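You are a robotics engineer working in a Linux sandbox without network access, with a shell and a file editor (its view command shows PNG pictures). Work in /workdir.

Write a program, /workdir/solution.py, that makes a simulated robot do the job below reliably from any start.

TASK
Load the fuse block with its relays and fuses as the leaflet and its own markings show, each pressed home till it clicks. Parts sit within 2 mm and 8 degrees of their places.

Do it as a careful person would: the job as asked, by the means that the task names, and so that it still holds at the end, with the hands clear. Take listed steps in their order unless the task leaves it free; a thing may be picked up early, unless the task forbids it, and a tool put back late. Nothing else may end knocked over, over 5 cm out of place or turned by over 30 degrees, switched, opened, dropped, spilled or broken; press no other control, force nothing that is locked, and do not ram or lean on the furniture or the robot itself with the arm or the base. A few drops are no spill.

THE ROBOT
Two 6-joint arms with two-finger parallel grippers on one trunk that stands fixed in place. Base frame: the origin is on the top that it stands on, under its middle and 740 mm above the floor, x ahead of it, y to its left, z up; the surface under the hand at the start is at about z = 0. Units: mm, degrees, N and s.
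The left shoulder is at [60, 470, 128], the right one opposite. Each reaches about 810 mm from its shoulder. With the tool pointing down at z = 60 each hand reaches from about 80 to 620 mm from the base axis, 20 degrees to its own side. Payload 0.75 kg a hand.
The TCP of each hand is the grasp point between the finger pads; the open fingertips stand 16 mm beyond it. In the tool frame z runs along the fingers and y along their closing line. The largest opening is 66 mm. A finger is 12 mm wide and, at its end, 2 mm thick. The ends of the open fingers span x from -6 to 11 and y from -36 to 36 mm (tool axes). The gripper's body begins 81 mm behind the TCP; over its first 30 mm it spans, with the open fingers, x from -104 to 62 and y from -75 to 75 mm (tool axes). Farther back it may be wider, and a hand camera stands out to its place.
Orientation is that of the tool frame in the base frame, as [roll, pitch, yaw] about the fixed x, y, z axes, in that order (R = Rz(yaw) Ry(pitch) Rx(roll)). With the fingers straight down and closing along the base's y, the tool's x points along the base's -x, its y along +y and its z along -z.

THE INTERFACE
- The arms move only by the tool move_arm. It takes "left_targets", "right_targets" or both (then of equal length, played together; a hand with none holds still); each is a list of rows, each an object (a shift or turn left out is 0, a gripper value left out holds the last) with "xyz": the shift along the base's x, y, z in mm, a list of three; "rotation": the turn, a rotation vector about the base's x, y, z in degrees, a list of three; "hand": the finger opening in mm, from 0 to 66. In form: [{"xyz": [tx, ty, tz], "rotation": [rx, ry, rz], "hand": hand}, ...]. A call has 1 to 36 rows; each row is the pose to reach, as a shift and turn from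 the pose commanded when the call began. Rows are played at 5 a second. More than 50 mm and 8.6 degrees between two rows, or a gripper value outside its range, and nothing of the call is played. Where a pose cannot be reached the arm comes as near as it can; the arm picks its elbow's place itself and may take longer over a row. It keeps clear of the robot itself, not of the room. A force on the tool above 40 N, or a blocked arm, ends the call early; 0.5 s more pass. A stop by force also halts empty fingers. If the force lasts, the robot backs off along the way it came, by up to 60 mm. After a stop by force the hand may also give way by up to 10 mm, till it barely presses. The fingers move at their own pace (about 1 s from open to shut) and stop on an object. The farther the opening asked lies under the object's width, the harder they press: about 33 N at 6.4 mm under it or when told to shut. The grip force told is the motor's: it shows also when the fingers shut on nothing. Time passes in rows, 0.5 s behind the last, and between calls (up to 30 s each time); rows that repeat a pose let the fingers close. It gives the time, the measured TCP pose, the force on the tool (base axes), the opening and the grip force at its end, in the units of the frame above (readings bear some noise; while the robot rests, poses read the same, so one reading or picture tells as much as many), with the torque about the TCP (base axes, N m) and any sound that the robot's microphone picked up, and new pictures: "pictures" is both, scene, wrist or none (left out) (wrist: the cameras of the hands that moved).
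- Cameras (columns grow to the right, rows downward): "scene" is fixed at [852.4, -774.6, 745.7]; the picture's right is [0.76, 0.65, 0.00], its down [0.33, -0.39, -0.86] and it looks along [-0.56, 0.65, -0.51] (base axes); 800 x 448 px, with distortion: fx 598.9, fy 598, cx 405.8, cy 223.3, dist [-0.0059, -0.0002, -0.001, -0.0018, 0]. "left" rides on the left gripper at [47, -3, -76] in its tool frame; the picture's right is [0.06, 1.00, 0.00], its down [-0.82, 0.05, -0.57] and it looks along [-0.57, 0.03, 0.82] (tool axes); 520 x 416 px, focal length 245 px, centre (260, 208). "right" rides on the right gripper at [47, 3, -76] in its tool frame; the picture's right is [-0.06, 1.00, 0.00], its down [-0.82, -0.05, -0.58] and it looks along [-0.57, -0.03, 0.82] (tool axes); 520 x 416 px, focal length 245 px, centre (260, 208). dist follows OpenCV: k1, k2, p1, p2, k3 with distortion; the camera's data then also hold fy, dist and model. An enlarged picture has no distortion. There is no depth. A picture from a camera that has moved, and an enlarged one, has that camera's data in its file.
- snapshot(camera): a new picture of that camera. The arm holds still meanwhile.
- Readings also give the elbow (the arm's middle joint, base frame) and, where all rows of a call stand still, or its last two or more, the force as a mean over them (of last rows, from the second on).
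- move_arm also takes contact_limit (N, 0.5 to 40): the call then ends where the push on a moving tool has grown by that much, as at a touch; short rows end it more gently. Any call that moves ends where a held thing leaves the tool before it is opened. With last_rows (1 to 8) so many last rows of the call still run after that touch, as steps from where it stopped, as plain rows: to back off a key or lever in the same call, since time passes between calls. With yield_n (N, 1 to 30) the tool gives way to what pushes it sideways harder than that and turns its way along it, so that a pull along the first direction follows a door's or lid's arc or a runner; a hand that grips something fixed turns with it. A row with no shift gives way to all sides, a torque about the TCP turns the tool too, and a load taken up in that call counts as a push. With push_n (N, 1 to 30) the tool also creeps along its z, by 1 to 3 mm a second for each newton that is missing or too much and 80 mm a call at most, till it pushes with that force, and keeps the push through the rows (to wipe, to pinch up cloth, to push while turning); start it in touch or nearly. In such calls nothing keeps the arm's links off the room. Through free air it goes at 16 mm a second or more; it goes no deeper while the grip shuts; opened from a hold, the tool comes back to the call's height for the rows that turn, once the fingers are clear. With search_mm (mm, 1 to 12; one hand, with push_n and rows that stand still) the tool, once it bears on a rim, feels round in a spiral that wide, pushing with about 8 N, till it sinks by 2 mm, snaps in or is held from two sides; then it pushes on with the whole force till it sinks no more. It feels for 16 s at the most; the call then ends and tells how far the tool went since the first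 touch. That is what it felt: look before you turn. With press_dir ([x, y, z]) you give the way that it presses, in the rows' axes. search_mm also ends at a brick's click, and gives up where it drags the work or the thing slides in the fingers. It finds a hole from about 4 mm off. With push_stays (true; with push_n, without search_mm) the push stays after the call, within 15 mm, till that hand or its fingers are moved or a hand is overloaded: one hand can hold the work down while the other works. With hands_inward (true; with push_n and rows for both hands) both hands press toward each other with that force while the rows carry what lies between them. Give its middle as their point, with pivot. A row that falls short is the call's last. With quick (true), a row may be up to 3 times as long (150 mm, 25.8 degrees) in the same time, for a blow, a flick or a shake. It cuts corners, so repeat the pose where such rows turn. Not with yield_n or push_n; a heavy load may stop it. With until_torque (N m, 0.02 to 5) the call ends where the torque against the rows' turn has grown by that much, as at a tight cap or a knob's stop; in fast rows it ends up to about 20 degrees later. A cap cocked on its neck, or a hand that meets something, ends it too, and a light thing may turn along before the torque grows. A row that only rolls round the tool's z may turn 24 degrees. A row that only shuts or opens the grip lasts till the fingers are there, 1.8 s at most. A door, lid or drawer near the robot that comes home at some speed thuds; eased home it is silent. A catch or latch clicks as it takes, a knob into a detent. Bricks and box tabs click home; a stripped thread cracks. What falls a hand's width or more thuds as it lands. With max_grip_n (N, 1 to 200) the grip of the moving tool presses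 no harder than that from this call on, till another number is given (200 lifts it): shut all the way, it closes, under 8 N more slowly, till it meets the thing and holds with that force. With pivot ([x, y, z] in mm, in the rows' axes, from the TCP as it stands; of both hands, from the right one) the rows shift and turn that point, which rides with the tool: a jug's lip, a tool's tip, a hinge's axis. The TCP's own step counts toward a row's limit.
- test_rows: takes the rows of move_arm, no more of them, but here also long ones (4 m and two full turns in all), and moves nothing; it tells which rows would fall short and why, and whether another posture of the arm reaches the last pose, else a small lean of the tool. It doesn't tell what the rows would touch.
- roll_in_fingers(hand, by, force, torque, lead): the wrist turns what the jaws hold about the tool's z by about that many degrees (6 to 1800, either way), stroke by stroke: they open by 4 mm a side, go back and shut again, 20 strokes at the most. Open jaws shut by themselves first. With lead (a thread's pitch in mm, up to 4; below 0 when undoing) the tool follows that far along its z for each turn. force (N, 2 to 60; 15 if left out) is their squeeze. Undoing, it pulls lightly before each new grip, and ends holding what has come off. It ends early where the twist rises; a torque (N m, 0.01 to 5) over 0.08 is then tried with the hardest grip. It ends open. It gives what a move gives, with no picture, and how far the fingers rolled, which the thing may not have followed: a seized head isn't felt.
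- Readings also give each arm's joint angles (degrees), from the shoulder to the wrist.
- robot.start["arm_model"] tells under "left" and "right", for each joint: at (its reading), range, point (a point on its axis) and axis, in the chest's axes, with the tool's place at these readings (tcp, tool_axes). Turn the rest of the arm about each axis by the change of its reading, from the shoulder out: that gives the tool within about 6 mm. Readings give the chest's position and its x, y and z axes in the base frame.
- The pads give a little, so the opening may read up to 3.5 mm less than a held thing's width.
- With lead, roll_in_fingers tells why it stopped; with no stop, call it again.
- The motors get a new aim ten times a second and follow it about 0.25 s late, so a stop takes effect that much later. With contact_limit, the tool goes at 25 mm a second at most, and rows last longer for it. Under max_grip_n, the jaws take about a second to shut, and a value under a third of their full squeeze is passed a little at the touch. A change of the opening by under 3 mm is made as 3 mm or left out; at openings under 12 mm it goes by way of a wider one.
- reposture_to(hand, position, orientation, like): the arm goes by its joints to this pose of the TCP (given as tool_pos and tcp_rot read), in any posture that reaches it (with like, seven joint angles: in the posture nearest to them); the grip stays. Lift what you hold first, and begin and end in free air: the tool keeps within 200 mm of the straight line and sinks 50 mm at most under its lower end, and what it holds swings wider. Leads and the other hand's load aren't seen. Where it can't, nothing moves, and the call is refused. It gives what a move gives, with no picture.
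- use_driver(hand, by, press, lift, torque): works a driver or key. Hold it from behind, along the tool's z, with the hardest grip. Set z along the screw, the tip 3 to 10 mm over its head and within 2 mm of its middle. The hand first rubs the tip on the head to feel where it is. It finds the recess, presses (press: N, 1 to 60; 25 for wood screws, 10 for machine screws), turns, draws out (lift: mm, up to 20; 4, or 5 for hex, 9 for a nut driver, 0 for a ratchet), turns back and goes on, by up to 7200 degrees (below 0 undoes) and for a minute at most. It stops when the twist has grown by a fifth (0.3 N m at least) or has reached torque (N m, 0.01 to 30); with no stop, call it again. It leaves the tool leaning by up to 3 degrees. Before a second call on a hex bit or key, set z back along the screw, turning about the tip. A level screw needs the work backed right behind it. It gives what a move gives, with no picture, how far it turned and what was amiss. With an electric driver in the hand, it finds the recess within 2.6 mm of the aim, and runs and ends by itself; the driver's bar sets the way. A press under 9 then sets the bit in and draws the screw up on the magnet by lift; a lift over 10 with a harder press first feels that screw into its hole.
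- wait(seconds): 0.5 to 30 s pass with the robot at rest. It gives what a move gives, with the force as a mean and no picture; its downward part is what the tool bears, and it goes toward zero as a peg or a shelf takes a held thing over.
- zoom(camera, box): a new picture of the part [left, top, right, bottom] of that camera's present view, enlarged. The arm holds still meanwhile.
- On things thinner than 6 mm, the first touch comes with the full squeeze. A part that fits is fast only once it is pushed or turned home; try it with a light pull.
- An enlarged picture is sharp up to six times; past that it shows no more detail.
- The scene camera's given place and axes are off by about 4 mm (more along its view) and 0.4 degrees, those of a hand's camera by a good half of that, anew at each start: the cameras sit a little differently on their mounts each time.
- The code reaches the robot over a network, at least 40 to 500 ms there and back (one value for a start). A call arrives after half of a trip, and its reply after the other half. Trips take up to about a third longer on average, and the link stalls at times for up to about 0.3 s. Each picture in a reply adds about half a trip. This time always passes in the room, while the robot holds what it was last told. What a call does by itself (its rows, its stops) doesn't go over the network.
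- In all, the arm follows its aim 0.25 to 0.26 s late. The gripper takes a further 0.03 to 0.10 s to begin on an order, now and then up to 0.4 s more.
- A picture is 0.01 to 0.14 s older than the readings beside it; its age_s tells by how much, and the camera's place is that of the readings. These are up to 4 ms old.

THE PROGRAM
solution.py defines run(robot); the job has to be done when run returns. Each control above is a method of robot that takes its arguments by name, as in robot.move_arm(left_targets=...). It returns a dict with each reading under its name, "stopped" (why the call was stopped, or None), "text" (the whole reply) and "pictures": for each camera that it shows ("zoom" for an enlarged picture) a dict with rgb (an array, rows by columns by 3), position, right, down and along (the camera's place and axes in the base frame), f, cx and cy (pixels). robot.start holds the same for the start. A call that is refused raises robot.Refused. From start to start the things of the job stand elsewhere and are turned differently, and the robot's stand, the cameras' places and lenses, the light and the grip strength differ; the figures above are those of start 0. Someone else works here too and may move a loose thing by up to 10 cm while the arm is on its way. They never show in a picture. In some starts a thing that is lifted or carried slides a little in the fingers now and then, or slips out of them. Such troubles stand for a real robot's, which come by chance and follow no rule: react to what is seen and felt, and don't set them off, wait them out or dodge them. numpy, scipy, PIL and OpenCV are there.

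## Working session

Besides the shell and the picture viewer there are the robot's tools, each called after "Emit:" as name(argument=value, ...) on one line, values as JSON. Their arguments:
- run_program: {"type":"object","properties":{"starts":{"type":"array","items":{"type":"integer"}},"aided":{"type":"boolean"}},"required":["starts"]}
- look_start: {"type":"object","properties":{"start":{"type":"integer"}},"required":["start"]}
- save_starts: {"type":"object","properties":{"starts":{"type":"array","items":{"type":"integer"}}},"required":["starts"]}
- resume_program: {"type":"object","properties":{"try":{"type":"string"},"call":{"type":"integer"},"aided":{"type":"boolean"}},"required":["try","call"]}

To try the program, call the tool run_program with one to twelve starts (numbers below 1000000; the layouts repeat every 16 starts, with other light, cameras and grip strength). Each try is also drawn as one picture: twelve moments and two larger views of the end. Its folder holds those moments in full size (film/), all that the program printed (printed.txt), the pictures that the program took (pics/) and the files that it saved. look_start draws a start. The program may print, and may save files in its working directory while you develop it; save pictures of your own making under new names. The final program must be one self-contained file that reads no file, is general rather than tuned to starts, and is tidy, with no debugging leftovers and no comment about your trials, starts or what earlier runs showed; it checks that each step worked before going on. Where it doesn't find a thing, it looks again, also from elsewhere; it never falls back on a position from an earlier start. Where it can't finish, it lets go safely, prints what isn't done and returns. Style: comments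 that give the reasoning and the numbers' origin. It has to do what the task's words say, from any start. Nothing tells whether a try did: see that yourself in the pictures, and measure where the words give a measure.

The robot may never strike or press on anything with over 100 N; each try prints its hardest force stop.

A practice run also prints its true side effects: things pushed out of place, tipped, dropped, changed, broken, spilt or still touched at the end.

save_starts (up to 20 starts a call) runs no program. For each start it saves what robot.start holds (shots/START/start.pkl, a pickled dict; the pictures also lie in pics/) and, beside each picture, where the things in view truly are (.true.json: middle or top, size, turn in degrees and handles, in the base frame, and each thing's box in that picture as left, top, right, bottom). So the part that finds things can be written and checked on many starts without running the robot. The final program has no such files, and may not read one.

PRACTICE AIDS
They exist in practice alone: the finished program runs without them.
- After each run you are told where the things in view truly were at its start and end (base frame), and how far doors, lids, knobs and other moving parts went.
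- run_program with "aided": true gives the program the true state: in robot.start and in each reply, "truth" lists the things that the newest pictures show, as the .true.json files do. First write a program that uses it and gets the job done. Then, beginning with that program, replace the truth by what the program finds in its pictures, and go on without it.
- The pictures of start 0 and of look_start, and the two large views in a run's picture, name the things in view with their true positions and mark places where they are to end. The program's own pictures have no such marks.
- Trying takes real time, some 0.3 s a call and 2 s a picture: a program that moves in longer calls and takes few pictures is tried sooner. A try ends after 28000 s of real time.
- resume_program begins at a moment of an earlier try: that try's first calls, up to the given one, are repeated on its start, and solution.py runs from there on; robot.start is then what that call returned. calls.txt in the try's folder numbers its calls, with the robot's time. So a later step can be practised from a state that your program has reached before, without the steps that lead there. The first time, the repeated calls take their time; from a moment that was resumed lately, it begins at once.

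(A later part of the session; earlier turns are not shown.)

View /workdir/tmp/chk105.png

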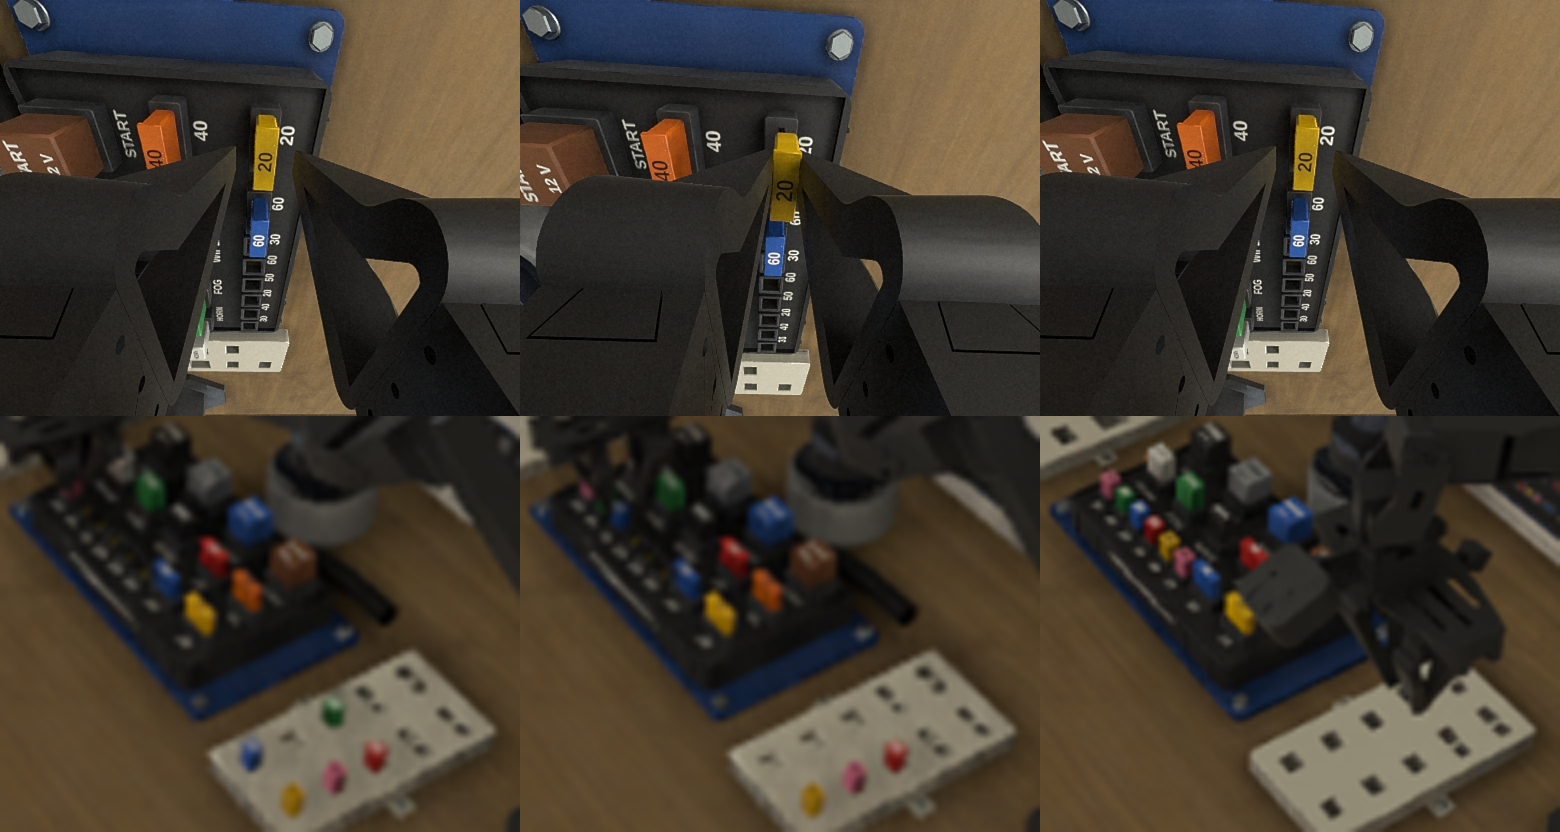

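Emit:
run_program(starts=[112,113,114,115,116,117,118,119,120,121,122,123])

```text
start 112: the program ran to its end; ended at 1896 s after 912 calls; force stops 0; side effects: none; picture: runs/057_start112/film.png
truly, at the start (base frame, mm): black cube relay middle [127.0, -294.0, 22.0], turned 89.0 degrees; grey cube relay middle [77.0, -292.0, 22.0], turned 89.0 degrees; blue cube relay middle [128.0, -240.0, 22.0], turned 89.0 degrees; brown cube relay middle [78.0, -238.0, 22.0], turned 89.0 degrees; white micro relay middle [178.0, -241.0, 22.0], turned 89.0 degrees; green micro relay middle [227.0, -296.0, 22.0], turned 89.0 degrees; black micro relay middle [177.0, -295.0, 22.0], turned 89.0 degrees; red maxi fuse middle [124.0, 207.0, 20.0], turned 89.0 degrees; orange maxi fuse middle [84.0, 208.0, 20.0], turned 89.0 degrees; yellow maxi fuse middle [125.0, 261.0, 20.0], turned 89.0 degrees; blue maxi fuse middle [85.0, 262.0, 20.0], turned 89.0 degrees; pink cartridge fuse middle [204.0, 205.0, 24.0], turned 89.0 degrees; green cartridge fuse middle [164.0, 206.0, 24.0], turned 89.0 degrees; blue cartridge fuse middle [244.0, 204.0, 24.0], turned 89.0 degrees; red cartridge fuse middle [165.0, 260.0, 24.0], turned 89.0 degrees; yellow cartridge fuse middle [245.0, 258.0, 24.0], turned 89.0 degrees
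truly, at the end (base frame, mm): black cube relay middle [102.0, -109.0, 55.0], turned 88.0 degrees; grey cube relay middle [104.0, -47.0, 55.0], turned 88.0 degrees; blue cube relay middle [105.0, 15.0, 55.0], turned 89.0 degrees; brown cube relay middle [-15.0, -138.0, 19.0], turned -133.0 degrees; white micro relay middle [153.0, -114.0, 55.0], turned 89.0 degrees; green micro relay middle [154.0, -65.0, 55.0], turned 88.0 degrees; black micro relay middle [156.0, -18.0, 55.0], turned 88.0 degrees; red maxi fuse middle [157.0, 33.0, 53.0], turned 89.0 degrees; orange maxi fuse middle [158.0, 81.0, 53.0], turned 89.0 degrees; yellow maxi fuse middle [206.0, 80.0, 53.0], turned 89.0 degrees; blue maxi fuse middle [205.0, 32.0, 53.0], turned 89.0 degrees; pink cartridge fuse middle [204.0, -2.0, 48.0], turned 88.0 degrees; green cartridge fuse middle [202.0, -98.0, 48.0], turned 89.0 degrees; blue cartridge fuse middle [202.0, -74.0, 48.0], turned 89.0 degrees; red cartridge fuse middle [203.0, -50.0, 48.0], turned 89.0 degrees; yellow cartridge fuse middle [203.0, -26.0, 48.0], turned 89.0 degrees
brown cube relay START: it slipped out of the fingers
brown cube relay START: the fingers did not close on it
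brown cube relay START: the fingers did not close on it
brown cube relay START: the fingers did not close on it
brown cube relay START: the fingers did not close on it
brown cube relay START: it was not found
Not done: the brown cube relay START is not home in its socket.

start 113: the program ran to its end; ended at 909 s after 637 calls; force stops 0; side effects: none; picture: runs/057_start113/film.png
truly, at the start (base frame, mm): black cube relay middle [117.0, -260.0, 22.0], turned 87.0 degrees; grey cube relay middle [68.0, -257.0, 22.0], turned 87.0 degrees; blue cube relay middle [120.0, -206.0, 22.0], turned 87.0 degrees; brown cube relay middle [70.0, -203.0, 22.0], turned 87.0 degrees; white micro relay middle [170.0, -208.0, 22.0], turned 87.0 degrees; green micro relay middle [217.0, -265.0, 22.0], turned 87.0 degrees; black micro relay middle [167.0, -262.0, 22.0], turned 87.0 degrees; red maxi fuse middle [130.0, 241.0, 20.0], turned 87.0 degrees; orange maxi fuse middle [90.0, 243.0, 20.0], turned 87.0 degrees; yellow maxi fuse middle [133.0, 294.0, 20.0], turned 87.0 degrees; blue maxi fuse middle [93.0, 297.0, 20.0], turned 87.0 degrees; pink cartridge fuse middle [210.0, 236.0, 24.0], turned 87.0 degrees; green cartridge fuse middle [170.0, 238.0, 24.0], turned 87.0 degrees; blue cartridge fuse middle [249.0, 234.0, 24.0], turned 87.0 degrees; red cartridge fuse middle [173.0, 292.0, 24.0], turned 87.0 degrees; yellow cartridge fuse middle [252.0, 288.0, 24.0], turned 87.0 degrees
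truly, at the end (base frame, mm): black cube relay middle [98.0, -74.0, 55.0], turned 87.0 degrees; grey cube relay middle [102.0, -12.0, 55.0], turned 87.0 degrees; blue cube relay middle [105.0, 50.0, 55.0], turned 87.0 degrees; brown cube relay middle [109.0, 111.0, 55.0], turned 87.0 degrees; white micro relay middle [149.0, -80.0, 55.0], turned 87.0 degrees; green micro relay middle [152.0, -32.0, 55.0], turned 87.0 degrees; black micro relay middle [155.0, 16.0, 55.0], turned 87.0 degrees; red maxi fuse middle [157.0, 66.0, 53.0], turned 87.0 degrees; orange maxi fuse middle [160.0, 113.0, 53.0], turned 87.0 degrees; yellow maxi fuse middle [208.0, 111.0, 53.0], turned 87.0 degrees; blue maxi fuse middle [205.0, 63.0, 53.0], turned 87.0 degrees; pink cartridge fuse middle [197.0, -91.0, 48.0], turned 87.0 degrees; green cartridge fuse middle [198.0, -67.0, 48.0], turned 88.0 degrees; blue cartridge fuse middle [199.0, -43.0, 48.0], turned 87.0 degrees; red cartridge fuse middle [201.0, -19.0, 48.0], turned 87.0 degrees; yellow cartridge fuse middle [202.0, 5.0, 48.0], turned 87.0 degrees

start 114: the program ran to its end; ended at 816 s after 613 calls; force stops 0; side effects: none; picture: runs/057_start114/film.png
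truly, at the start (base frame, mm): black cube relay middle [202.0, 227.0, 22.0], turned -89.0 degrees; grey cube relay middle [252.0, 228.0, 22.0], turned -89.0 degrees; blue cube relay middle [203.0, 173.0, 22.0], turned -89.0 degrees; brown cube relay middle [253.0, 174.0, 22.0], turned -89.0 degrees; white micro relay middle [153.0, 172.0, 22.0], turned -89.0 degrees; green micro relay middle [102.0, 226.0, 22.0], turned -89.0 degrees; black micro relay middle [152.0, 226.0, 22.0], turned -89.0 degrees; red maxi fuse middle [224.0, -273.0, 20.0], turned -89.0 degrees; orange maxi fuse middle [264.0, -272.0, 20.0], turned -89.0 degrees; yellow maxi fuse middle [225.0, -327.0, 20.0], turned -89.0 degrees; blue maxi fuse middle [265.0, -326.0, 20.0], turned -89.0 degrees; pink cartridge fuse middle [144.0, -274.0, 24.0], turned -89.0 degrees; green cartridge fuse middle [184.0, -273.0, 24.0], turned -89.0 degrees; blue cartridge fuse middle [104.0, -274.0, 24.0], turned -89.0 degrees; red cartridge fuse middle [185.0, -327.0, 24.0], turned -89.0 degrees; yellow cartridge fuse middle [105.0, -328.0, 24.0], turned -89.0 degrees
truly, at the end (base frame, mm): black cube relay middle [234.0, 44.0, 55.0], turned -89.0 degrees; grey cube relay middle [235.0, -19.0, 55.0], turned -89.0 degrees; blue cube relay middle [235.0, -80.0, 55.0], turned -89.0 degrees; brown cube relay middle [236.0, -142.0, 55.0], turned -89.0 degrees; white micro relay middle [183.0, 46.0, 55.0], turned -89.0 degrees; green micro relay middle [183.0, -2.0, 55.0], turned -89.0 degrees; black micro relay middle [184.0, -50.0, 55.0], turned -89.0 degrees; red maxi fuse middle [185.0, -100.0, 53.0], turned -89.0 degrees; orange maxi fuse middle [185.0, -148.0, 53.0], turned -89.0 degrees; yellow maxi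 fuse middle [137.0, -149.0, 53.0], turned -89.0 degrees; blue maxi fuse middle [137.0, -101.0, 53.0], turned -89.0 degrees; pink cartridge fuse middle [134.0, 53.0, 48.0], turned -89.0 degrees; green cartridge fuse middle [135.0, 29.0, 48.0], turned -89.0 degrees; blue cartridge fuse middle [135.0, 5.0, 48.0], turned -89.0 degrees; red cartridge fuse middle [135.0, -19.0, 48.0], turned -89.0 degrees; yellow cartridge fuse middle [136.0, -43.0, 48.0], turned -89.0 degrees

start 115: the program ran to its end; ended at 922 s after 634 calls; force stops 0; side effects: none; picture: runs/057_start115/film.png
truly, at the start (base frame, mm): black cube relay middle [113.0, -300.0, 22.0], turned 85.0 degrees; grey cube relay middle [63.0, -296.0, 22.0], turned 85.0 degrees; blue cube relay middle [117.0, -247.0, 22.0], turned 85.0 degrees; brown cube relay middle [67.0, -242.0, 22.0], turned 85.0 degrees; white micro relay middle [167.0, -251.0, 22.0], turned 85.0 degrees; green micro relay middle [212.0, -309.0, 22.0], turned 85.0 degrees; black micro relay middle [162.0, -304.0, 22.0], turned 85.0 degrees; red maxi fuse middle [139.0, 199.0, 20.0], turned 85.0 degrees; orange maxi fuse middle [99.0, 202.0, 20.0], turned 85.0 degrees; yellow maxi fuse middle [143.0, 253.0, 20.0], turned 85.0 degrees; blue maxi fuse middle [103.0, 256.0, 20.0], turned 85.0 degrees; pink cartridge fuse middle [218.0, 193.0, 24.0], turned 85.0 degrees; green cartridge fuse middle [179.0, 196.0, 24.0], turned 85.0 degrees; blue cartridge fuse middle [258.0, 189.0, 24.0], turned 85.0 degrees; red cartridge fuse middle [183.0, 250.0, 24.0], turned 85.0 degrees; yellow cartridge fuse middle [263.0, 243.0, 24.0], turned 85.0 degrees
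truly, at the end (base frame, mm): black cube relay middle [99.0, -115.0, 55.0], turned 86.0 degrees; grey cube relay middle [104.0, -53.0, 55.0], turned 85.0 degrees; blue cube relay middle [109.0, 9.0, 55.0], turned 85.0 degrees; brown cube relay middle [114.0, 71.0, 55.0], turned 85.0 degrees; white micro relay middle [149.0, -122.0, 55.0], turned 85.0 degrees; green micro relay middle [153.0, -74.0, 55.0], turned 85.0 degrees; black micro relay middle [157.0, -26.0, 55.0], turned 85.0 degrees; red maxi fuse middle [161.0, 23.0, 53.0], turned 85.0 degrees; orange maxi fuse middle [165.0, 71.0, 53.0], turned 85.0 degrees; yellow maxi fuse middle [213.0, 67.0, 53.0], turned 85.0 degrees; blue maxi fuse middle [209.0, 20.0, 53.0], turned 85.0 degrees; pink cartridge fuse middle [207.0, -14.0, 48.0], turned 85.0 degrees; green cartridge fuse middle [198.0, -110.0, 48.0], turned 86.0 degrees; blue cartridge fuse middle [201.0, -86.0, 48.0], turned 85.0 degrees; red cartridge fuse middle [203.0, -62.0, 48.0], turned 85.0 degrees; yellow cartridge fuse middle [204.0, -38.0, 48.0], turned 85.0 degrees

start 116: the program ran to its end; ended at 883 s after 609 calls; force stops 0; side effects: none; picture: runs/057_start116/film.png
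truly, at the start (base frame, mm): black cube relay middle [205.0, 229.0, 22.0], turned -83.0 degrees; grey cube relay middle [255.0, 234.0, 22.0], turned -83.0 degrees; blue cube relay middle [211.0, 175.0, 22.0], turned -83.0 degrees; brown cube relay middle [261.0, 181.0, 22.0], turned -83.0 degrees; white micro relay middle [162.0, 169.0, 22.0], turned -83.0 degrees; green micro relay middle [106.0, 217.0, 22.0], turned -83.0 degrees; black micro relay middle [155.0, 223.0, 22.0], turned -83.0 degrees; red maxi fuse middle [277.0, -267.0, 20.0], turned -83.0 degrees; orange maxi fuse middle [317.0, -262.0, 20.0], turned -83.0 degrees; yellow maxi fuse middle [283.0, -320.0, 20.0], turned -83.0 degrees; blue maxi fuse middle [323.0, -316.0, 20.0], turned -83.0 degrees; pink cartridge fuse middle [197.0, -276.0, 24.0], turned -83.0 degrees; green cartridge fuse middle [237.0, -271.0, 24.0], turned -83.0 degrees; blue cartridge fuse middle [158.0, -280.0, 24.0], turned -83.0 degrees; red cartridge fuse middle [243.0, -325.0, 24.0], turned -83.0 degrees; yellow cartridge fuse middle [164.0, -334.0, 24.0], turned -83.0 degrees
truly, at the end (base frame, mm): black cube relay middle [255.0, 49.0, 55.0], turned -83.0 degrees; grey cube relay middle [262.0, -13.0, 55.0], turned -83.0 degrees; blue cube relay middle [269.0, -74.0, 55.0], turned -83.0 degrees; brown cube relay middle [276.0, -136.0, 55.0], turned -84.0 degrees; white micro relay middle [204.0, 46.0, 55.0], turned -83.0 degrees; green micro relay middle [209.0, -1.0, 55.0], turned -84.0 degrees; black micro relay middle [215.0, -49.0, 55.0], turned -84.0 degrees; red maxi fuse middle [220.0, -98.0, 53.0], turned -83.0 degrees; orange maxi fuse middle [226.0, -146.0, 53.0], turned -83.0 degrees; yellow maxi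 fuse middle [178.0, -152.0, 54.0], turned -83.0 degrees; blue maxi fuse middle [173.0, -104.0, 53.0], turned -83.0 degrees; pink cartridge fuse middle [155.0, 48.0, 48.0], turned -83.0 degrees; green cartridge fuse middle [158.0, 25.0, 48.0], turned -83.0 degrees; blue cartridge fuse middle [161.0, 1.0, 48.0], turned -84.0 degrees; red cartridge fuse middle [163.0, -23.0, 48.0], turned -83.0 degrees; yellow cartridge fuse middle [166.0, -47.0, 48.0], turned -83.0 degrees

start 117: the program ran to its end; ended at 1056 s after 674 calls; force stops 0; side effects: none; picture: runs/057_start117/film.png
truly, at the start (base frame, mm): black cube relay middle [379.0, 118.0, 22.0], turned -97.0 degrees; grey cube relay middle [428.0, 112.0, 22.0], turned -97.0 degrees; blue cube relay middle [372.0, 64.0, 22.0], turned -97.0 degrees; brown cube relay middle [422.0, 58.0, 22.0], turned -97.0 degrees; white micro relay middle [323.0, 70.0, 22.0], turned -97.0 degrees; green micro relay middle [279.0, 129.0, 22.0], turned -97.0 degrees; black micro relay middle [329.0, 124.0, 22.0], turned -97.0 degrees; red maxi fuse middle [336.0, -380.0, 20.0], turned -97.0 degrees; orange maxi fuse middle [375.0, -385.0, 20.0], turned -97.0 degrees; yellow maxi fuse middle [329.0, -434.0, 20.0], turned -97.0 degrees; blue maxi fuse middle [369.0, -439.0, 20.0], turned -97.0 degrees; pink cartridge fuse middle [256.0, -371.0, 24.0], turned -97.0 degrees; green cartridge fuse middle [296.0, -376.0, 24.0], turned -97.0 degrees; blue cartridge fuse middle [216.0, -367.0, 24.0], turned -97.0 degrees; red cartridge fuse middle [290.0, -429.0, 24.0], turned -97.0 degrees; yellow cartridge fuse middle [210.0, -420.0, 24.0], turned -97.0 degrees
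truly, at the end (base frame, mm): black cube relay middle [386.0, -68.0, 55.0], turned -97.0 degrees; grey cube relay middle [379.0, -130.0, 55.0], turned -97.0 degrees; blue cube relay middle [372.0, -191.0, 55.0], turned -96.0 degrees; brown cube relay middle [365.0, -253.0, 55.0], turned -96.0 degrees; white micro relay middle [336.0, -59.0, 55.0], turned -97.0 degrees; green micro relay middle [330.0, -107.0, 55.0], turned -96.0 degrees; black micro relay middle [324.0, -155.0, 55.0], turned -96.0 degrees; red maxi fuse middle [319.0, -204.0, 53.0], turned -97.0 degrees; orange maxi fuse middle [313.0, -252.0, 53.0], turned -97.0 degrees; yellow maxi fuse middle [266.0, -247.0, 53.0], turned -97.0 degrees; blue maxi fuse middle [271.0, -199.0, 53.0], turned -97.0 degrees; pink cartridge fuse middle [275.0, -165.0, 48.0], turned -97.0 degrees; green cartridge fuse middle [286.0, -70.0, 48.0], turned -97.0 degrees; blue cartridge fuse middle [283.0, -94.0, 48.0], turned -97.0 degrees; red cartridge fuse middle [281.0, -117.0, 48.0], turned -97.0 degrees; yellow cartridge fuse middle [278.0, -141.0, 48.0], turned -97.0 degrees

start 118: the program ran to its end; ended at 1086 s after 691 calls; force stops 0; side effects: none; picture: runs/057_start118/film.png
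truly, at the start (base frame, mm): black cube relay middle [381.0, 128.0, 22.0], turned -95.0 degrees; grey cube relay middle [431.0, 124.0, 22.0], turned -95.0 degrees; blue cube relay middle [377.0, 74.0, 22.0], turned -95.0 degrees; brown cube relay middle [426.0, 70.0, 22.0], turned -95.0 degrees; white micro relay middle [327.0, 78.0, 22.0], turned -95.0 degrees; green micro relay middle [282.0, 136.0, 22.0], turned -95.0 degrees; black micro relay middle [331.0, 132.0, 22.0], turned -95.0 degrees; red maxi fuse middle [354.0, -372.0, 20.0], turned -95.0 degrees; orange maxi fuse middle [394.0, -375.0, 20.0], turned -95.0 degrees; yellow maxi fuse middle [349.0, -425.0, 20.0], turned -95.0 degrees; blue maxi fuse middle [389.0, -429.0, 20.0], turned -95.0 degrees; pink cartridge fuse middle [274.0, -365.0, 24.0], turned -95.0 degrees; green cartridge fuse middle [314.0, -368.0, 24.0], turned -95.0 degrees; blue cartridge fuse middle [234.0, -361.0, 24.0], turned -95.0 degrees; red cartridge fuse middle [309.0, -422.0, 24.0], turned -95.0 degrees; yellow cartridge fuse middle [230.0, -415.0, 24.0], turned -95.0 degrees
truly, at the end (base frame, mm): black cube relay middle [395.0, -58.0, 55.0], turned -95.0 degrees; grey cube relay middle [389.0, -120.0, 55.0], turned -95.0 degrees; blue cube relay middle [384.0, -182.0, 55.0], turned -95.0 degrees; brown cube relay middle [379.0, -243.0, 55.0], turned -94.0 degrees; white micro relay middle [344.0, -51.0, 55.0], turned -95.0 degrees; green micro relay middle [340.0, -98.0, 55.0], turned -95.0 degrees; black micro relay middle [336.0, -146.0, 55.0], turned -95.0 degrees; red maxi fuse middle [332.0, -196.0, 53.0], turned -95.0 degrees; orange maxi fuse middle [327.0, -244.0, 53.0], turned -95.0 degrees; yellow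 maxi fuse middle [280.0, -240.0, 53.0], turned -95.0 degrees; blue maxi fuse middle [284.0, -192.0, 53.0], turned -95.0 degrees; pink cartridge fuse middle [297.0, -38.0, 48.0], turned -95.0 degrees; green cartridge fuse middle [295.0, -63.0, 48.0], turned -94.0 degrees; blue cartridge fuse middle [293.0, -87.0, 49.0], turned -94.0 degrees; red cartridge fuse middle [291.0, -110.0, 48.0], turned -95.0 degrees; yellow cartridge fuse middle [289.0, -134.0, 48.0], turned -95.0 degrees

start 119: the program ran to its end; ended at 850 s after 608 calls; force stops 0; side effects: none; picture: runs/057_start119/film.png
truly, at the start (base frame, mm): black cube relay middle [365.0, 158.0, 22.0], turned -92.0 degrees; grey cube relay middle [415.0, 156.0, 22.0], turned -92.0 degrees; blue cube relay middle [363.0, 104.0, 22.0], turned -92.0 degrees; brown cube relay middle [413.0, 102.0, 22.0], turned -92.0 degrees; white micro relay middle [313.0, 105.0, 22.0], turned -92.0 degrees; green micro relay middle [265.0, 160.0, 22.0], turned -92.0 degrees; black micro relay middle [315.0, 159.0, 22.0], turned -92.0 degrees; red maxi fuse middle [366.0, -343.0, 20.0], turned -92.0 degrees; orange maxi fuse middle [406.0, -344.0, 20.0], turned -92.0 degrees; yellow maxi fuse middle [364.0, -397.0, 20.0], turned -92.0 degrees; blue maxi fuse middle [404.0, -398.0, 20.0], turned -92.0 degrees; pink cartridge fuse middle [286.0, -340.0, 24.0], turned -92.0 degrees; green cartridge fuse middle [326.0, -341.0, 24.0], turned -92.0 degrees; blue cartridge fuse middle [246.0, -339.0, 24.0], turned -92.0 degrees; red cartridge fuse middle [324.0, -395.0, 24.0], turned -92.0 degrees; yellow cartridge fuse middle [244.0, -393.0, 24.0], turned -92.0 degrees
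truly, at the end (base frame, mm): black cube relay middle [389.0, -27.0, 55.0], turned -92.0 degrees; grey cube relay middle [387.0, -89.0, 55.0], turned -92.0 degrees; blue cube relay middle [385.0, -151.0, 55.0], turned -92.0 degrees; brown cube relay middle [383.0, -213.0, 55.0], turned -91.0 degrees; white micro relay middle [338.0, -23.0, 56.0], turned -92.0 degrees; green micro relay middle [336.0, -71.0, 56.0], turned -92.0 degrees; black micro relay middle [335.0, -119.0, 55.0], turned -91.0 degrees; red maxi fuse middle [333.0, -169.0, 53.0], turned -92.0 degrees; orange maxi fuse middle [332.0, -216.0, 53.0], turned -92.0 degrees; yellow maxi fuse middle [284.0, -215.0, 53.0], turned -92.0 degrees; blue maxi fuse middle [286.0, -167.0, 53.0], turned -92.0 degrees; pink cartridge fuse middle [290.0, -13.0, 48.0], turned -91.0 degrees; green cartridge fuse middle [289.0, -37.0, 49.0], turned -91.0 degrees; blue cartridge fuse middle [288.0, -61.0, 48.0], turned -91.0 degrees; red cartridge fuse middle [288.0, -85.0, 48.0], turned -92.0 degrees; yellow cartridge fuse middle [287.0, -110.0, 48.0], turned -92.0 degrees

start 120: the program ran to its end; ended at 815 s after 663 calls; force stops 0; side effects: none; picture: runs/057_start120/film.png
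truly, at the start (base frame, mm): black cube relay middle [175.0, 245.0, 22.0], turned -84.0 degrees; grey cube relay middle [225.0, 250.0, 22.0], turned -84.0 degrees; blue cube relay middle [180.0, 191.0, 22.0], turned -84.0 degrees; brown cube relay middle [230.0, 196.0, 22.0], turned -84.0 degrees; white micro relay middle [130.0, 186.0, 22.0], turned -84.0 degrees; green micro relay middle [75.0, 235.0, 22.0], turned -84.0 degrees; black micro relay middle [125.0, 240.0, 22.0], turned -84.0 degrees; red maxi fuse middle [239.0, -251.0, 20.0], turned -84.0 degrees; orange maxi fuse middle [279.0, -247.0, 20.0], turned -84.0 degrees; yellow maxi fuse middle [244.0, -305.0, 20.0], turned -84.0 degrees; blue maxi fuse middle [284.0, -301.0, 20.0], turned -84.0 degrees; green cartridge fuse middle [199.0, -255.0, 24.0], turned -84.0 degrees; blue cartridge fuse middle [119.0, -263.0, 24.0], turned -84.0 degrees; yellow cartridge fuse middle [125.0, -317.0, 24.0], turned -84.0 degrees; pink cartridge fuse middle [164.0, -313.0, 24.0], turned -84.0 degrees; leaflet middle [468.0, -93.0, 133.0], turned -70.0 degrees
truly, at the end (base frame, mm): black cube relay middle [222.0, 65.0, 55.0], turned -84.0 degrees; grey cube relay middle [228.0, 3.0, 55.0], turned -84.0 degrees; blue cube relay middle [234.0, -59.0, 55.0], turned -84.0 degrees; brown cube relay middle [240.0, -120.0, 55.0], turned -85.0 degrees; white micro relay middle [171.0, 63.0, 55.0], turned -84.0 degrees; green micro relay middle [175.0, 15.0, 55.0], turned -84.0 degrees; black micro relay middle [180.0, -33.0, 55.0], turned -84.0 degrees; red maxi fuse middle [185.0, -82.0, 53.0], turned -84.0 degrees; orange maxi fuse middle [190.0, -131.0, 53.0], turned -84.0 degrees; yellow maxi fuse middle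 [142.0, -135.0, 53.0], turned -84.0 degrees; blue maxi fuse middle [137.0, -87.0, 53.0], turned -84.0 degrees; pink cartridge fuse middle [134.0, -53.0, 49.0], turned -84.0 degrees; green cartridge fuse middle [124.0, 42.0, 48.0], turned -84.0 degrees; blue cartridge fuse middle [127.0, 18.0, 48.0], turned -84.0 degrees; red cartridge fuse middle [129.0, -5.0, 48.0], turned -84.0 degrees; yellow cartridge fuse middle [132.0, -29.0, 48.0], turned -84.0 degrees

start 121: the program ran to its end; ended at 1180 s after 680 calls; force stops 0; side effects: none; picture: runs/057_start121/film.png
truly, at the start (base frame, mm): black cube relay middle [131.0, -277.0, 22.0], turned 90.0 degrees; grey cube relay middle [81.0, -277.0, 22.0], turned 90.0 degrees; blue cube relay middle [131.0, -223.0, 22.0], turned 90.0 degrees; brown cube relay middle [81.0, -223.0, 22.0], turned 90.0 degrees; white micro relay middle [181.0, -224.0, 22.0], turned 90.0 degrees; green micro relay middle [231.0, -278.0, 22.0], turned 90.0 degrees; black micro relay middle [181.0, -278.0, 22.0], turned 90.0 degrees; yellow maxi fuse middle [120.0, 277.0, 20.0], turned 90.0 degrees; pink cartridge fuse middle [200.0, 222.0, 24.0], turned 90.0 degrees; green cartridge fuse middle [160.0, 223.0, 24.0], turned 90.0 degrees; blue cartridge fuse middle [240.0, 222.0, 24.0], turned 90.0 degrees; red cartridge fuse middle [160.0, 277.0, 24.0], turned 90.0 degrees; yellow cartridge fuse middle [240.0, 276.0, 24.0], turned 90.0 degrees; pink cartridge fuse middle [200.0, 276.0, 24.0], turned 90.0 degrees
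truly, at the end (base frame, mm): black cube relay middle [103.0, -93.0, 55.0], turned 90.0 degrees; grey cube relay middle [104.0, -31.0, 55.0], turned 89.0 degrees; blue cube relay middle [104.0, 31.0, 55.0], turned 90.0 degrees; brown cube relay middle [105.0, 93.0, 55.0], turned 90.0 degrees; white micro relay middle [154.0, -96.0, 55.0], turned 90.0 degrees; green micro relay middle [154.0, -48.0, 56.0], turned 89.0 degrees; black micro relay middle [155.0, 0.0, 55.0], turned 90.0 degrees; red maxi fuse middle [155.0, 50.0, 53.0], turned 90.0 degrees; orange maxi fuse middle [156.0, 98.0, 53.0], turned 90.0 degrees; yellow maxi fuse middle [203.0, 98.0, 53.0], turned 90.0 degrees; blue maxi fuse middle [203.0, 49.0, 53.0], turned 90.0 degrees; pink cartridge fuse middle [203.0, 16.0, 48.0], turned 89.0 degrees; green cartridge fuse middle [202.0, -81.0, 48.0], turned 90.0 degrees; blue cartridge fuse middle [202.0, -57.0, 48.0], turned 89.0 degrees; red cartridge fuse middle [203.0, -33.0, 48.0], turned 89.0 degrees; yellow cartridge fuse middle [203.0, -9.0, 48.0], turned 90.0 degrees
blue cube relay MAIN: it slipped out of the fingers

start 122: the program ran to its end; ended at 836 s after 619 calls; force stops 0; side effects: none; picture: runs/057_start122/film.png
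truly, at the start (base frame, mm): black cube relay middle [174.0, 207.0, 22.0], turned -84.0 degrees; grey cube relay middle [224.0, 213.0, 22.0], turned -84.0 degrees; blue cube relay middle [180.0, 154.0, 22.0], turned -84.0 degrees; brown cube relay middle [230.0, 159.0, 22.0], turned -84.0 degrees; white micro relay middle [130.0, 148.0, 22.0], turned -84.0 degrees; green micro relay middle [75.0, 197.0, 22.0], turned -84.0 degrees; black micro relay middle [125.0, 202.0, 22.0], turned -84.0 degrees; red maxi fuse middle [242.0, -288.0, 20.0], turned -84.0 degrees; orange maxi fuse middle [281.0, -284.0, 20.0], turned -84.0 degrees; yellow maxi fuse middle [247.0, -342.0, 20.0], turned -84.0 degrees; blue maxi fuse middle [287.0, -338.0, 20.0], turned -84.0 degrees; pink cartridge fuse middle [162.0, -297.0, 24.0], turned -84.0 degrees; green cartridge fuse middle [202.0, -293.0, 24.0], turned -84.0 degrees; blue cartridge fuse middle [122.0, -301.0, 24.0], turned -84.0 degrees; red cartridge fuse middle [207.0, -346.0, 24.0], turned -84.0 degrees; yellow cartridge fuse middle [128.0, -355.0, 24.0], turned -84.0 degrees
truly, at the end (base frame, mm): black cube relay middle [222.0, 27.0, 55.0], turned -84.0 degrees; grey cube relay middle [229.0, -35.0, 55.0], turned -84.0 degrees; blue cube relay middle [235.0, -96.0, 55.0], turned -84.0 degrees; brown cube relay middle [242.0, -158.0, 55.0], turned -84.0 degrees; white micro relay middle [171.0, 25.0, 55.0], turned -84.0 degrees; green micro relay middle [176.0, -23.0, 55.0], turned -84.0 degrees; black micro relay middle [181.0, -71.0, 55.0], turned -84.0 degrees; red maxi fuse middle [187.0, -120.0, 53.0], turned -84.0 degrees; orange maxi fuse middle [192.0, -168.0, 53.0], turned -84.0 degrees; yellow maxi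 fuse middle [144.0, -173.0, 53.0], turned -84.0 degrees; blue maxi fuse middle [139.0, -125.0, 53.0], turned -84.0 degrees; pink cartridge fuse middle [123.0, 28.0, 48.0], turned -84.0 degrees; green cartridge fuse middle [125.0, 4.0, 48.0], turned -84.0 degrees; blue cartridge fuse middle [128.0, -20.0, 48.0], turned -84.0 degrees; red cartridge fuse middle [130.0, -44.0, 48.0], turned -84.0 degrees; yellow cartridge fuse middle [133.0, -68.0, 48.0], turned -84.0 degrees

start 123: the program ran to its end; ended at 1021 s after 604 calls; force stops 0; side effects: none; picture: runs/057_start123/film.png
truly, at the start (base frame, mm): black cube relay middle [200.0, 247.0, 22.0], turned -84.0 degrees; grey cube relay middle [249.0, 252.0, 22.0], turned -84.0 degrees; blue cube relay middle [205.0, 193.0, 22.0], turned -84.0 degrees; brown cube relay middle [255.0, 198.0, 22.0], turned -84.0 degrees; white micro relay middle [155.0, 188.0, 22.0], turned -84.0 degrees; green micro relay middle [100.0, 237.0, 22.0], turned -84.0 degrees; black micro relay middle [150.0, 242.0, 22.0], turned -84.0 degrees; red maxi fuse middle [264.0, -249.0, 20.0], turned -84.0 degrees; orange maxi fuse middle [303.0, -245.0, 20.0], turned -84.0 degrees; yellow maxi fuse middle [269.0, -303.0, 20.0], turned -84.0 degrees; blue maxi fuse middle [309.0, -299.0, 20.0], turned -84.0 degrees; pink cartridge fuse middle [184.0, -257.0, 24.0], turned -84.0 degrees; green cartridge fuse middle [224.0, -253.0, 24.0], turned -84.0 degrees; blue cartridge fuse middle [144.0, -261.0, 24.0], turned -84.0 degrees; red cartridge fuse middle [229.0, -307.0, 24.0], turned -84.0 degrees; yellow cartridge fuse middle [149.0, -315.0, 24.0], turned -84.0 degrees
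truly, at the end (base frame, mm): black cube relay middle [247.0, 67.0, 55.0], turned -84.0 degrees; grey cube relay middle [253.0, 5.0, 55.0], turned -85.0 degrees; blue cube relay middle [259.0, -57.0, 55.0], turned -84.0 degrees; brown cube relay middle [265.0, -118.0, 55.0], turned -85.0 degrees; white micro relay middle [196.0, 65.0, 55.0], turned -84.0 degrees; green micro relay middle [200.0, 17.0, 55.0], turned -84.0 degrees; black micro relay middle [205.0, -31.0, 55.0], turned -84.0 degrees; red maxi fuse middle [210.0, -81.0, 53.0], turned -84.0 degrees; orange maxi fuse middle [215.0, -129.0, 53.0], turned -84.0 degrees; yellow maxi fuse middle [167.0, -133.0, 53.0], turned -84.0 degrees; blue maxi fuse middle [162.0, -85.0, 53.0], turned -84.0 degrees; pink cartridge fuse middle [147.0, 68.0, 48.0], turned -84.0 degrees; green cartridge fuse middle [149.0, 44.0, 48.0], turned -84.0 degrees; blue cartridge fuse middle [152.0, 20.0, 49.0], turned -84.0 degrees; red cartridge fuse middle [154.0, -4.0, 48.0], turned -85.0 degrees; yellow cartridge fuse middle [156.0, -28.0, 48.0], turned -85.0 degrees
```

View /workdir/runs/057_start112/film.png

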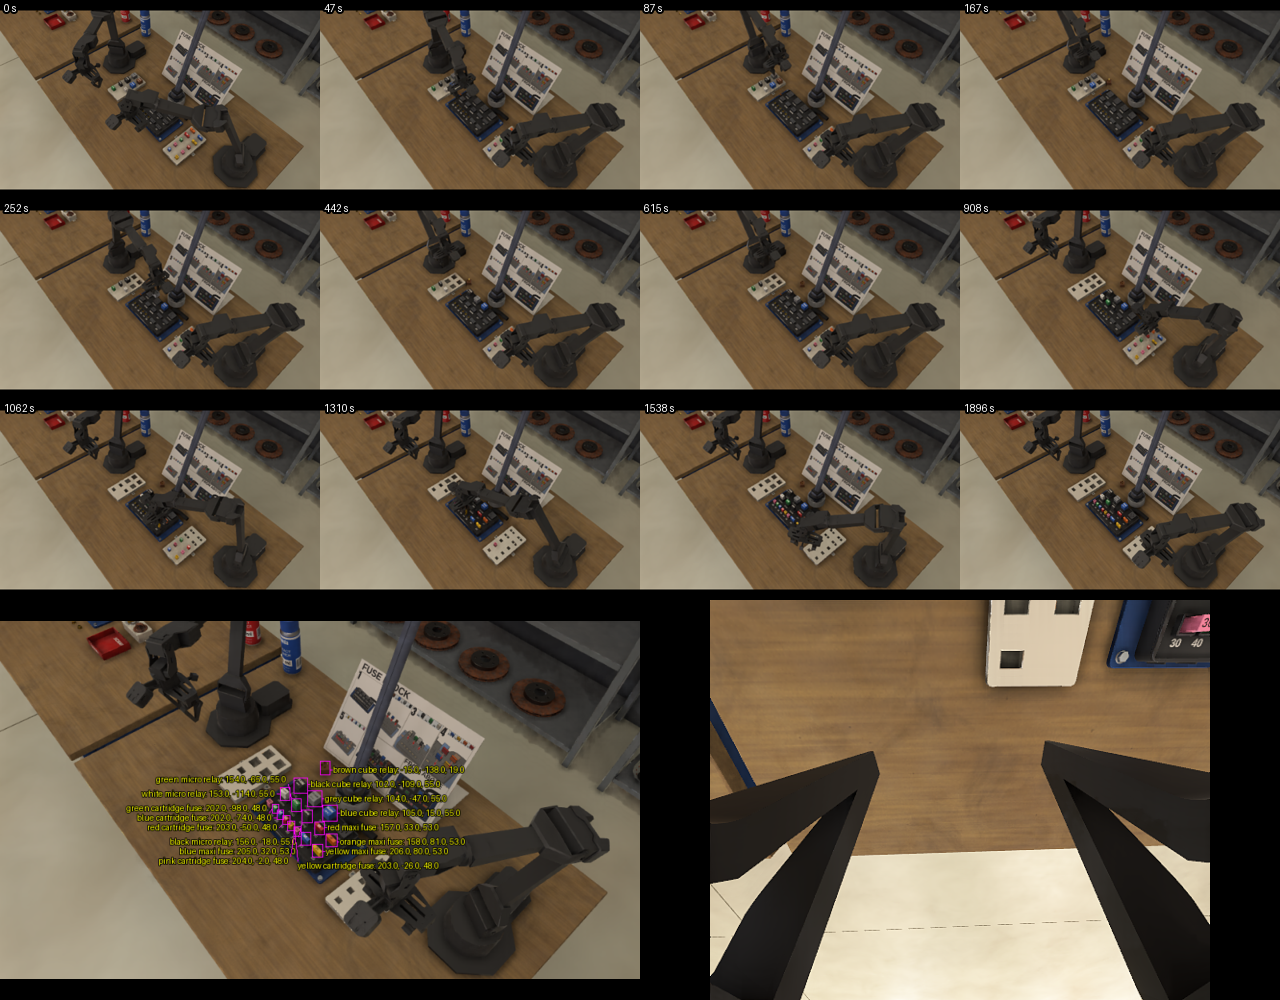

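```bash
cd /workdir; sed -n 1,330p runs/057_start112/calls.txt | awk '{printf "%s:%s:%s ", $1,$2,substr($4,1,4); if (NR%12==0) print ""}'; ls runs/057_start112/pics | grep png | sort -n | head -200 | tr '\n' ' '; cat build.py; cat src/z_debug.py; ls tmp | head -100
```

```text
1:1.0:repo 2:2.5:move 3:5.4:move 4:6.5:repo 5:8.0:move 6:9.9:move 7:10.3:snap 8:10.9:zoom 9:12.1:zoom 10:14.4:repo 11:15.9:move 12:20.4:move 
13:22.5:move 14:22.8:snap 15:25.9:move 16:26.3:snap 17:29.5:move 18:34.0:move 19:35.1:repo 20:36.6:move 21:41.2:move 22:43.3:move 23:43.7:snap 24:46.9:move 
25:47.3:snap 26:50.4:move 27:54.9:move 28:56.1:repo 29:57.5:move 30:62.1:move 31:64.4:move 32:64.8:zoom 33:65.5:zoom 34:67.8:move 35:72.7:move 36:73.9:repo 
37:75.4:move 38:79.9:move 39:82.2:move 40:82.6:zoom 41:83.3:zoom 42:84.4:test 43:84.8:test 44:87.1:move 45:88.8:move 46:89.3:zoom 47:91.2:move 48:91.6:zoom 
49:94.1:move 50:94.6:zoom 51:96.7:move 52:97.1:zoom 53:99.2:move 54:101.0:move 55:102.2:repo 56:104.5:move 57:104.8:zoom 58:105.6:zoom 59:108.3:move 60:108.7:zoom 
61:112.5:move 62:117.6:move 63:119.3:move 64:121.8:move 65:122.2:zoom 66:136.7:move 67:137.1:zoom 68:153.2:move 69:153.5:zoom 70:166.7:test 71:167.1:test 72:169.6:move 
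73:171.4:move 74:171.8:zoom 75:173.7:move 76:174.1:zoom 77:176.6:move 78:177.0:zoom 79:179.1:move 80:181.0:move 81:182.9:move 82:186.4:move 83:187.5:repo 84:187.9:snap 
85:188.6:zoom 86:190.7:move 87:191.1:snap 88:191.7:zoom 89:193.9:move 90:194.3:snap 91:194.9:zoom 92:212.9:move 93:214.0:repo 94:215.5:move 95:215.9:snap 96:216.5:zoom 
97:218.5:move 98:220.2:move 99:221.9:move 100:223.2:move 101:224.9:move 102:226.8:move 103:227.2:snap 104:227.9:zoom 105:228.7:test 106:229.1:test 107:230.6:move 108:234.5:move 
109:236.4:move 110:236.8:zoom 111:239.0:move 112:239.4:zoom 113:241.9:move 114:242.3:zoom 115:244.4:move 116:246.3:move 117:248.2:move 118:251.7:move 119:252.1:snap 120:252.8:zoom 
121:255.2:move 122:255.6:snap 123:256.3:zoom 124:258.2:move 125:258.6:snap 126:259.3:zoom 127:277.4:move 128:278.5:repo 129:280.0:move 130:280.4:snap 131:281.1:zoom 132:283.0:move 
133:284.7:move 134:286.4:move 135:287.7:move 136:289.4:move 137:291.3:move 138:291.7:snap 139:292.4:zoom 140:293.2:test 141:293.5:test 142:295.1:move 143:298.5:move 144:300.4:move 
145:300.8:zoom 146:303.0:move 147:303.4:zoom 148:305.9:move 149:306.3:zoom 150:308.4:move 151:310.3:move 152:312.2:move 153:315.4:move 154:315.8:snap 155:316.5:zoom 156:318.6:move 
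157:319.0:snap 158:319.8:zoom 159:321.7:move 160:322.1:snap 161:322.8:zoom 162:340.9:move 163:342.0:repo 164:343.5:move 165:343.9:snap 166:344.6:zoom 167:346.6:move 168:348.2:move 
169:349.9:move 170:351.6:move 171:352.9:move 172:354.6:move 173:356.5:move 174:356.9:snap 175:357.6:zoom 176:358.4:test 177:359.9:move 178:362.6:move 179:364.5:move 180:366.2:move 
181:368.6:move 182:373.1:move 183:375.4:move 184:377.3:move 185:379.8:move 186:380.1:zoom 187:380.9:zoom 188:383.5:move 189:383.9:zoom 190:387.6:move 191:392.7:move 192:394.4:move 
193:396.9:move 194:397.4:zoom 195:412.6:move 196:412.9:zoom 197:428.6:move 198:429.0:zoom 199:441.6:test 200:443.7:move 201:447.2:move 202:449.9:move 203:451.6:move 204:453.4:move 
205:455.8:move 206:459.5:move 207:461.6:move 208:463.6:move 209:465.9:move 210:470.2:move 211:472.5:move 212:472.9:zoom 213:473.7:zoom 214:476.4:move 215:476.8:zoom 216:480.8:move 
217:485.9:move 218:487.7:move 219:490.2:move 220:490.6:zoom 221:506.1:move 222:506.4:zoom 223:522.1:move 224:522.5:zoom 225:534.6:test 226:536.7:move 227:540.4:move 228:543.1:move 
229:545.0:move 230:546.9:move 231:549.3:move 232:553.0:move 233:555.1:move 234:557.0:move 235:559.3:move 236:563.8:move 237:566.1:move 238:566.5:zoom 239:567.3:zoom 240:570.0:move 
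241:570.4:zoom 242:574.3:move 243:579.4:move 244:581.1:move 245:583.6:move 246:584.0:zoom 247:599.3:move 248:599.7:zoom 249:614.9:move 250:615.2:zoom 251:627.1:test 252:629.5:move 
253:631.2:move 254:633.0:move 255:635.3:move 256:639.8:move 257:642.1:move 258:644.0:move 259:646.3:move 260:646.7:zoom 261:647.5:zoom 262:650.2:move 263:650.6:zoom 264:654.4:move 
265:659.4:move 266:661.0:move 267:663.4:move 268:663.8:zoom 269:679.3:move 270:679.7:zoom 271:695.0:move 272:695.4:zoom 273:707.8:test 274:708.2:test 275:710.7:move 276:712.6:move 
277:713.0:zoom 278:714.9:move 279:715.3:zoom 280:717.8:move 281:718.2:zoom 282:720.3:move 283:722.3:move 284:724.2:move 285:727.9:move 286:728.3:snap 287:729.0:zoom 288:731.4:move 
289:731.8:snap 290:732.5:zoom 291:734.4:move 292:734.8:snap 293:735.5:zoom 294:737.2:move 295:737.6:snap 296:738.3:zoom 297:756.6:move 298:757.7:repo 299:759.2:move 300:759.6:snap 
301:760.3:zoom 302:762.3:move 303:764.0:move 304:765.6:move 305:766.9:move 306:768.7:move 307:770.6:move 308:771.7:repo 309:772.1:snap 310:772.8:zoom 311:773.6:test 312:774.0:test 
313:775.4:move 314:779.1:move 315:781.1:move 316:781.4:zoom 317:783.5:move 318:783.9:zoom 319:786.5:move 320:786.9:zoom 321:789.0:move 322:790.9:move 323:792.8:move 324:796.3:move 
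325:796.7:snap 326:797.4:zoom 327:799.7:move 328:800.1:snap 329:800.8:zoom 330:802.8:move 000_left.png 000_right.png 000_scene.png 008_scene.png 009_zoom.png 010_zoom.png 017_left.png 019_left.png 029_right.png 032_right.png 041_zoom.png 042_zoom.png 052_zoom.png 053_zoom.png 059_zoom.png 061_zoom.png 064_zoom.png 066_zoom.png 073_zoom.png 074_zoom.png 076_zoom.png 083_zoom.png 086_zoom.png 089_zoom.png 095_zoom.png 097_zoom.png 100_zoom.png 107_right.png 108_zoom.png 110_right.png 111_zoom.png 113_right.png 114_zoom.png 119_right.png 120_zoom.png 128_right.png 129_zoom.png 135_zoom.png 138_zoom.png 140_zoom.png 146_right.png 147_zoom.png 149_right.png 150_zoom.png 152_right.png 153_zoom.png 158_right.png 159_zoom.png 166_right.png 167_zoom.png 174_zoom.png 176_zoom.png 178_zoom.png 184_right.png 185_zoom.png 187_right.png 188_zoom.png 190_right.png 191_zoom.png 196_right.png 197_zoom.png 205_right.png 206_zoom.png 219_zoom.png 220_zoom.png 222_zoom.png 227_zoom.png 230_zoom.png 232_zoom.png 248_zoom.png 249_zoom.png 251_zoom.png 256_zoom.png 259_zoom.png 262_zoom.png 277_zoom.png 278_zoom.png 280_zoom.png 286_zoom.png 288_zoom.png 291_zoom.png 301_zoom.png 302_zoom.png 305_zoom.png 310_zoom.png 312_zoom.png 315_zoom.png 320_zoom.png 322_zoom.png 324_zoom.png 329_right.png 330_zoom.png 332_right.png 334_zoom.png 336_right.png 337_zoom.png 339_right.png 340_zoom.png 344_right.png 345_zoom.png 354_right.png 355_zoom.png 361_zoom.png 363_zoom.png 365_zoom.png 370_right.png 371_zoom.png 373_right.png 374_zoom.png 376_right.png 377_zoom.png 379_right.png 380_zoom.png 382_right.png 383_zoom.png 388_right.png 389_zoom.png 397_right.png 398_zoom.png 404_zoom.png 406_zoom.png 408_zoom.png 413_right.png 414_zoom.png 416_right.png 417_zoom.png 420_right.png 421_zoom.png 425_right.png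 426_zoom.png 434_right.png 435_zoom.png 445_zoom.png 448_zoom.png 450_zoom.png 452_zoom.png 456_left.png 457_zoom.png 459_left.png 460_zoom.png 462_left.png 463_zoom.png 468_left.png 469_zoom.png 474_zoom.png 476_zoom.png 478_zoom.png 484_left.png 485_zoom.png 487_left.png 488_zoom.png 490_left.png 491_zoom.png 493_left.png 494_zoom.png 499_left.png 500_zoom.png 506_zoom.png 508_zoom.png 510_zoom.png 516_left.png 517_zoom.png 519_left.png 520_zoom.png 522_left.png 523_zoom.png 528_left.png 529_zoom.png 535_zoom.png 537_zoom.png 539_zoom.png 544_left.png 545_zoom.png 547_left.png 548_zoom.png 551_left.png 552_zoom.png 554_left.png 555_zoom.png 557_left.png 558_zoom.png 563_left.png 564_zoom.png 570_zoom.png 572_zoom.png 574_zoom.png 580_left.png 581_zoom.png 584_left.png 585_zoom.png 587_left.png 588_zoom.png 593_left.png 594_zoom.png 600_zoom.png 602_zoom.png 604_zoom.png 609_left.png 610_zoom.png 612_left.png import sys,glob,re
src=''.join(open(f).read() for f in sorted(glob.glob('src/[a-y]_*.py')))
if 'final' in sys.argv:
    src=''.join(l for l in src.splitlines(True) if not l.rstrip().endswith('#D'))
else: src+=open('src/z_debug.py').read()
for extra in sys.argv[1:]:
    if extra.endswith('.py'): src+=open(extra).read()
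compile(src,'solution.py','exec'); open('solution.py','w').write(src); print(len(src.splitlines()),'lines')


import pickle, time, sys
np.set_printoptions(precision=2, suppress=True, linewidth=200)
LOG = []; LINES = []
def log(*a):
    LINES.append(f'{Recorder.calls:4d} ' + ' '.join(str(round(float(x), 2)) if isinstance(x, (float, np.floating)) else str(x) for x in a))
def keep(**k):
    if 'view' in k:
        v = k.pop('view'); k['pic'] = dict(jpg=cv2.imencode('.png', getattr(v, 'raw', v.rgb))[1], f=v.f, cx=v.centre[0], cy=v.centre[1])
    k['call'] = Recorder.calls; LOG.append(k)
def remark(arm, reply):
    note = [l for l in reply['text'].split('\n') if not l.startswith(('left_', 'right_', 'chest', 't:', 'stopped', 'stops so far')) and 'joints allow' not in l]
    if note or reply['stopped']: log('  !', (reply['stopped'] or '').replace('; the commanded pose is now the measured one', ' [reset]'), note, arm.force, arm.gap)
class Recorder:
    calls = 0
    def __init__(s, r): s.r = r; s.start = r.start; s.Refused = r.Refused; s.t0 = time.time(); LOG.append(dict(kind='start', r=r.start))
    def __getattr__(s, n):
        def call(**k):
            r = getattr(s.r, n)(**k); Recorder.calls += 1
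            LOG.append(dict(kind=n, args=k, call=Recorder.calls, r={a: b for a, b in r.items() if a != 'pictures'})); return r
        return call
    def save(s):
        open('log.txt', 'w').write('\n'.join(LINES) + '\n'); pickle.dump(LOG, open('log.pkl', 'wb'))
a.png
an1.py
an2.py
an3.py
an4.py
an5.py
an6.py
b.png
ba.py
ba2.py
badheld.pkl
badheld.py
bl.py
bl2.py
body.py
br1.py
br2.py
br3.py
brass.pkl
cal.py
cal.txt
calls.py
cams.py
chk105.png
clk.py
clut.py
col.py
coll_brass.py
deck.npy
dr.py
e1.py
e2.py
e3.py
e4.py
e5.py
e6.py
e7.py
ev3.py
evalheld.py
evalheld2.py
fb.py
fit2.py
fit3.py
fl.py
fl1.txt
font.py
h4.py
held.py
held2.py
hy.py
kv.py
last056.png
lastpics.py
lay.py
leaf.py
loop.py
loop2.py
loop3.py
m0.png
m1.png
m2.png
m3.png
map.py
mont.py
mv.py
near.py
o1.txt
o1b.txt
o2.py
o2.txt
o2b.txt
o3.py
o4.py
o5.py
o6.py
obs_0_left.pkl
obs_0_right.pkl
obs_7_left.pkl
obs_7_right.pkl
off.py
off2.py
off3.py
ol.py
ol_collect.py
ol_eval.py
ol_eval2.py
ol_one.py
ol_show.py
old_job.py
olr.pkl
olr2.pkl
orb.py
ortho.py
p94.py
p94b.py
pf.py
pics.py
pk.py
pk2.py
pk3.py
```

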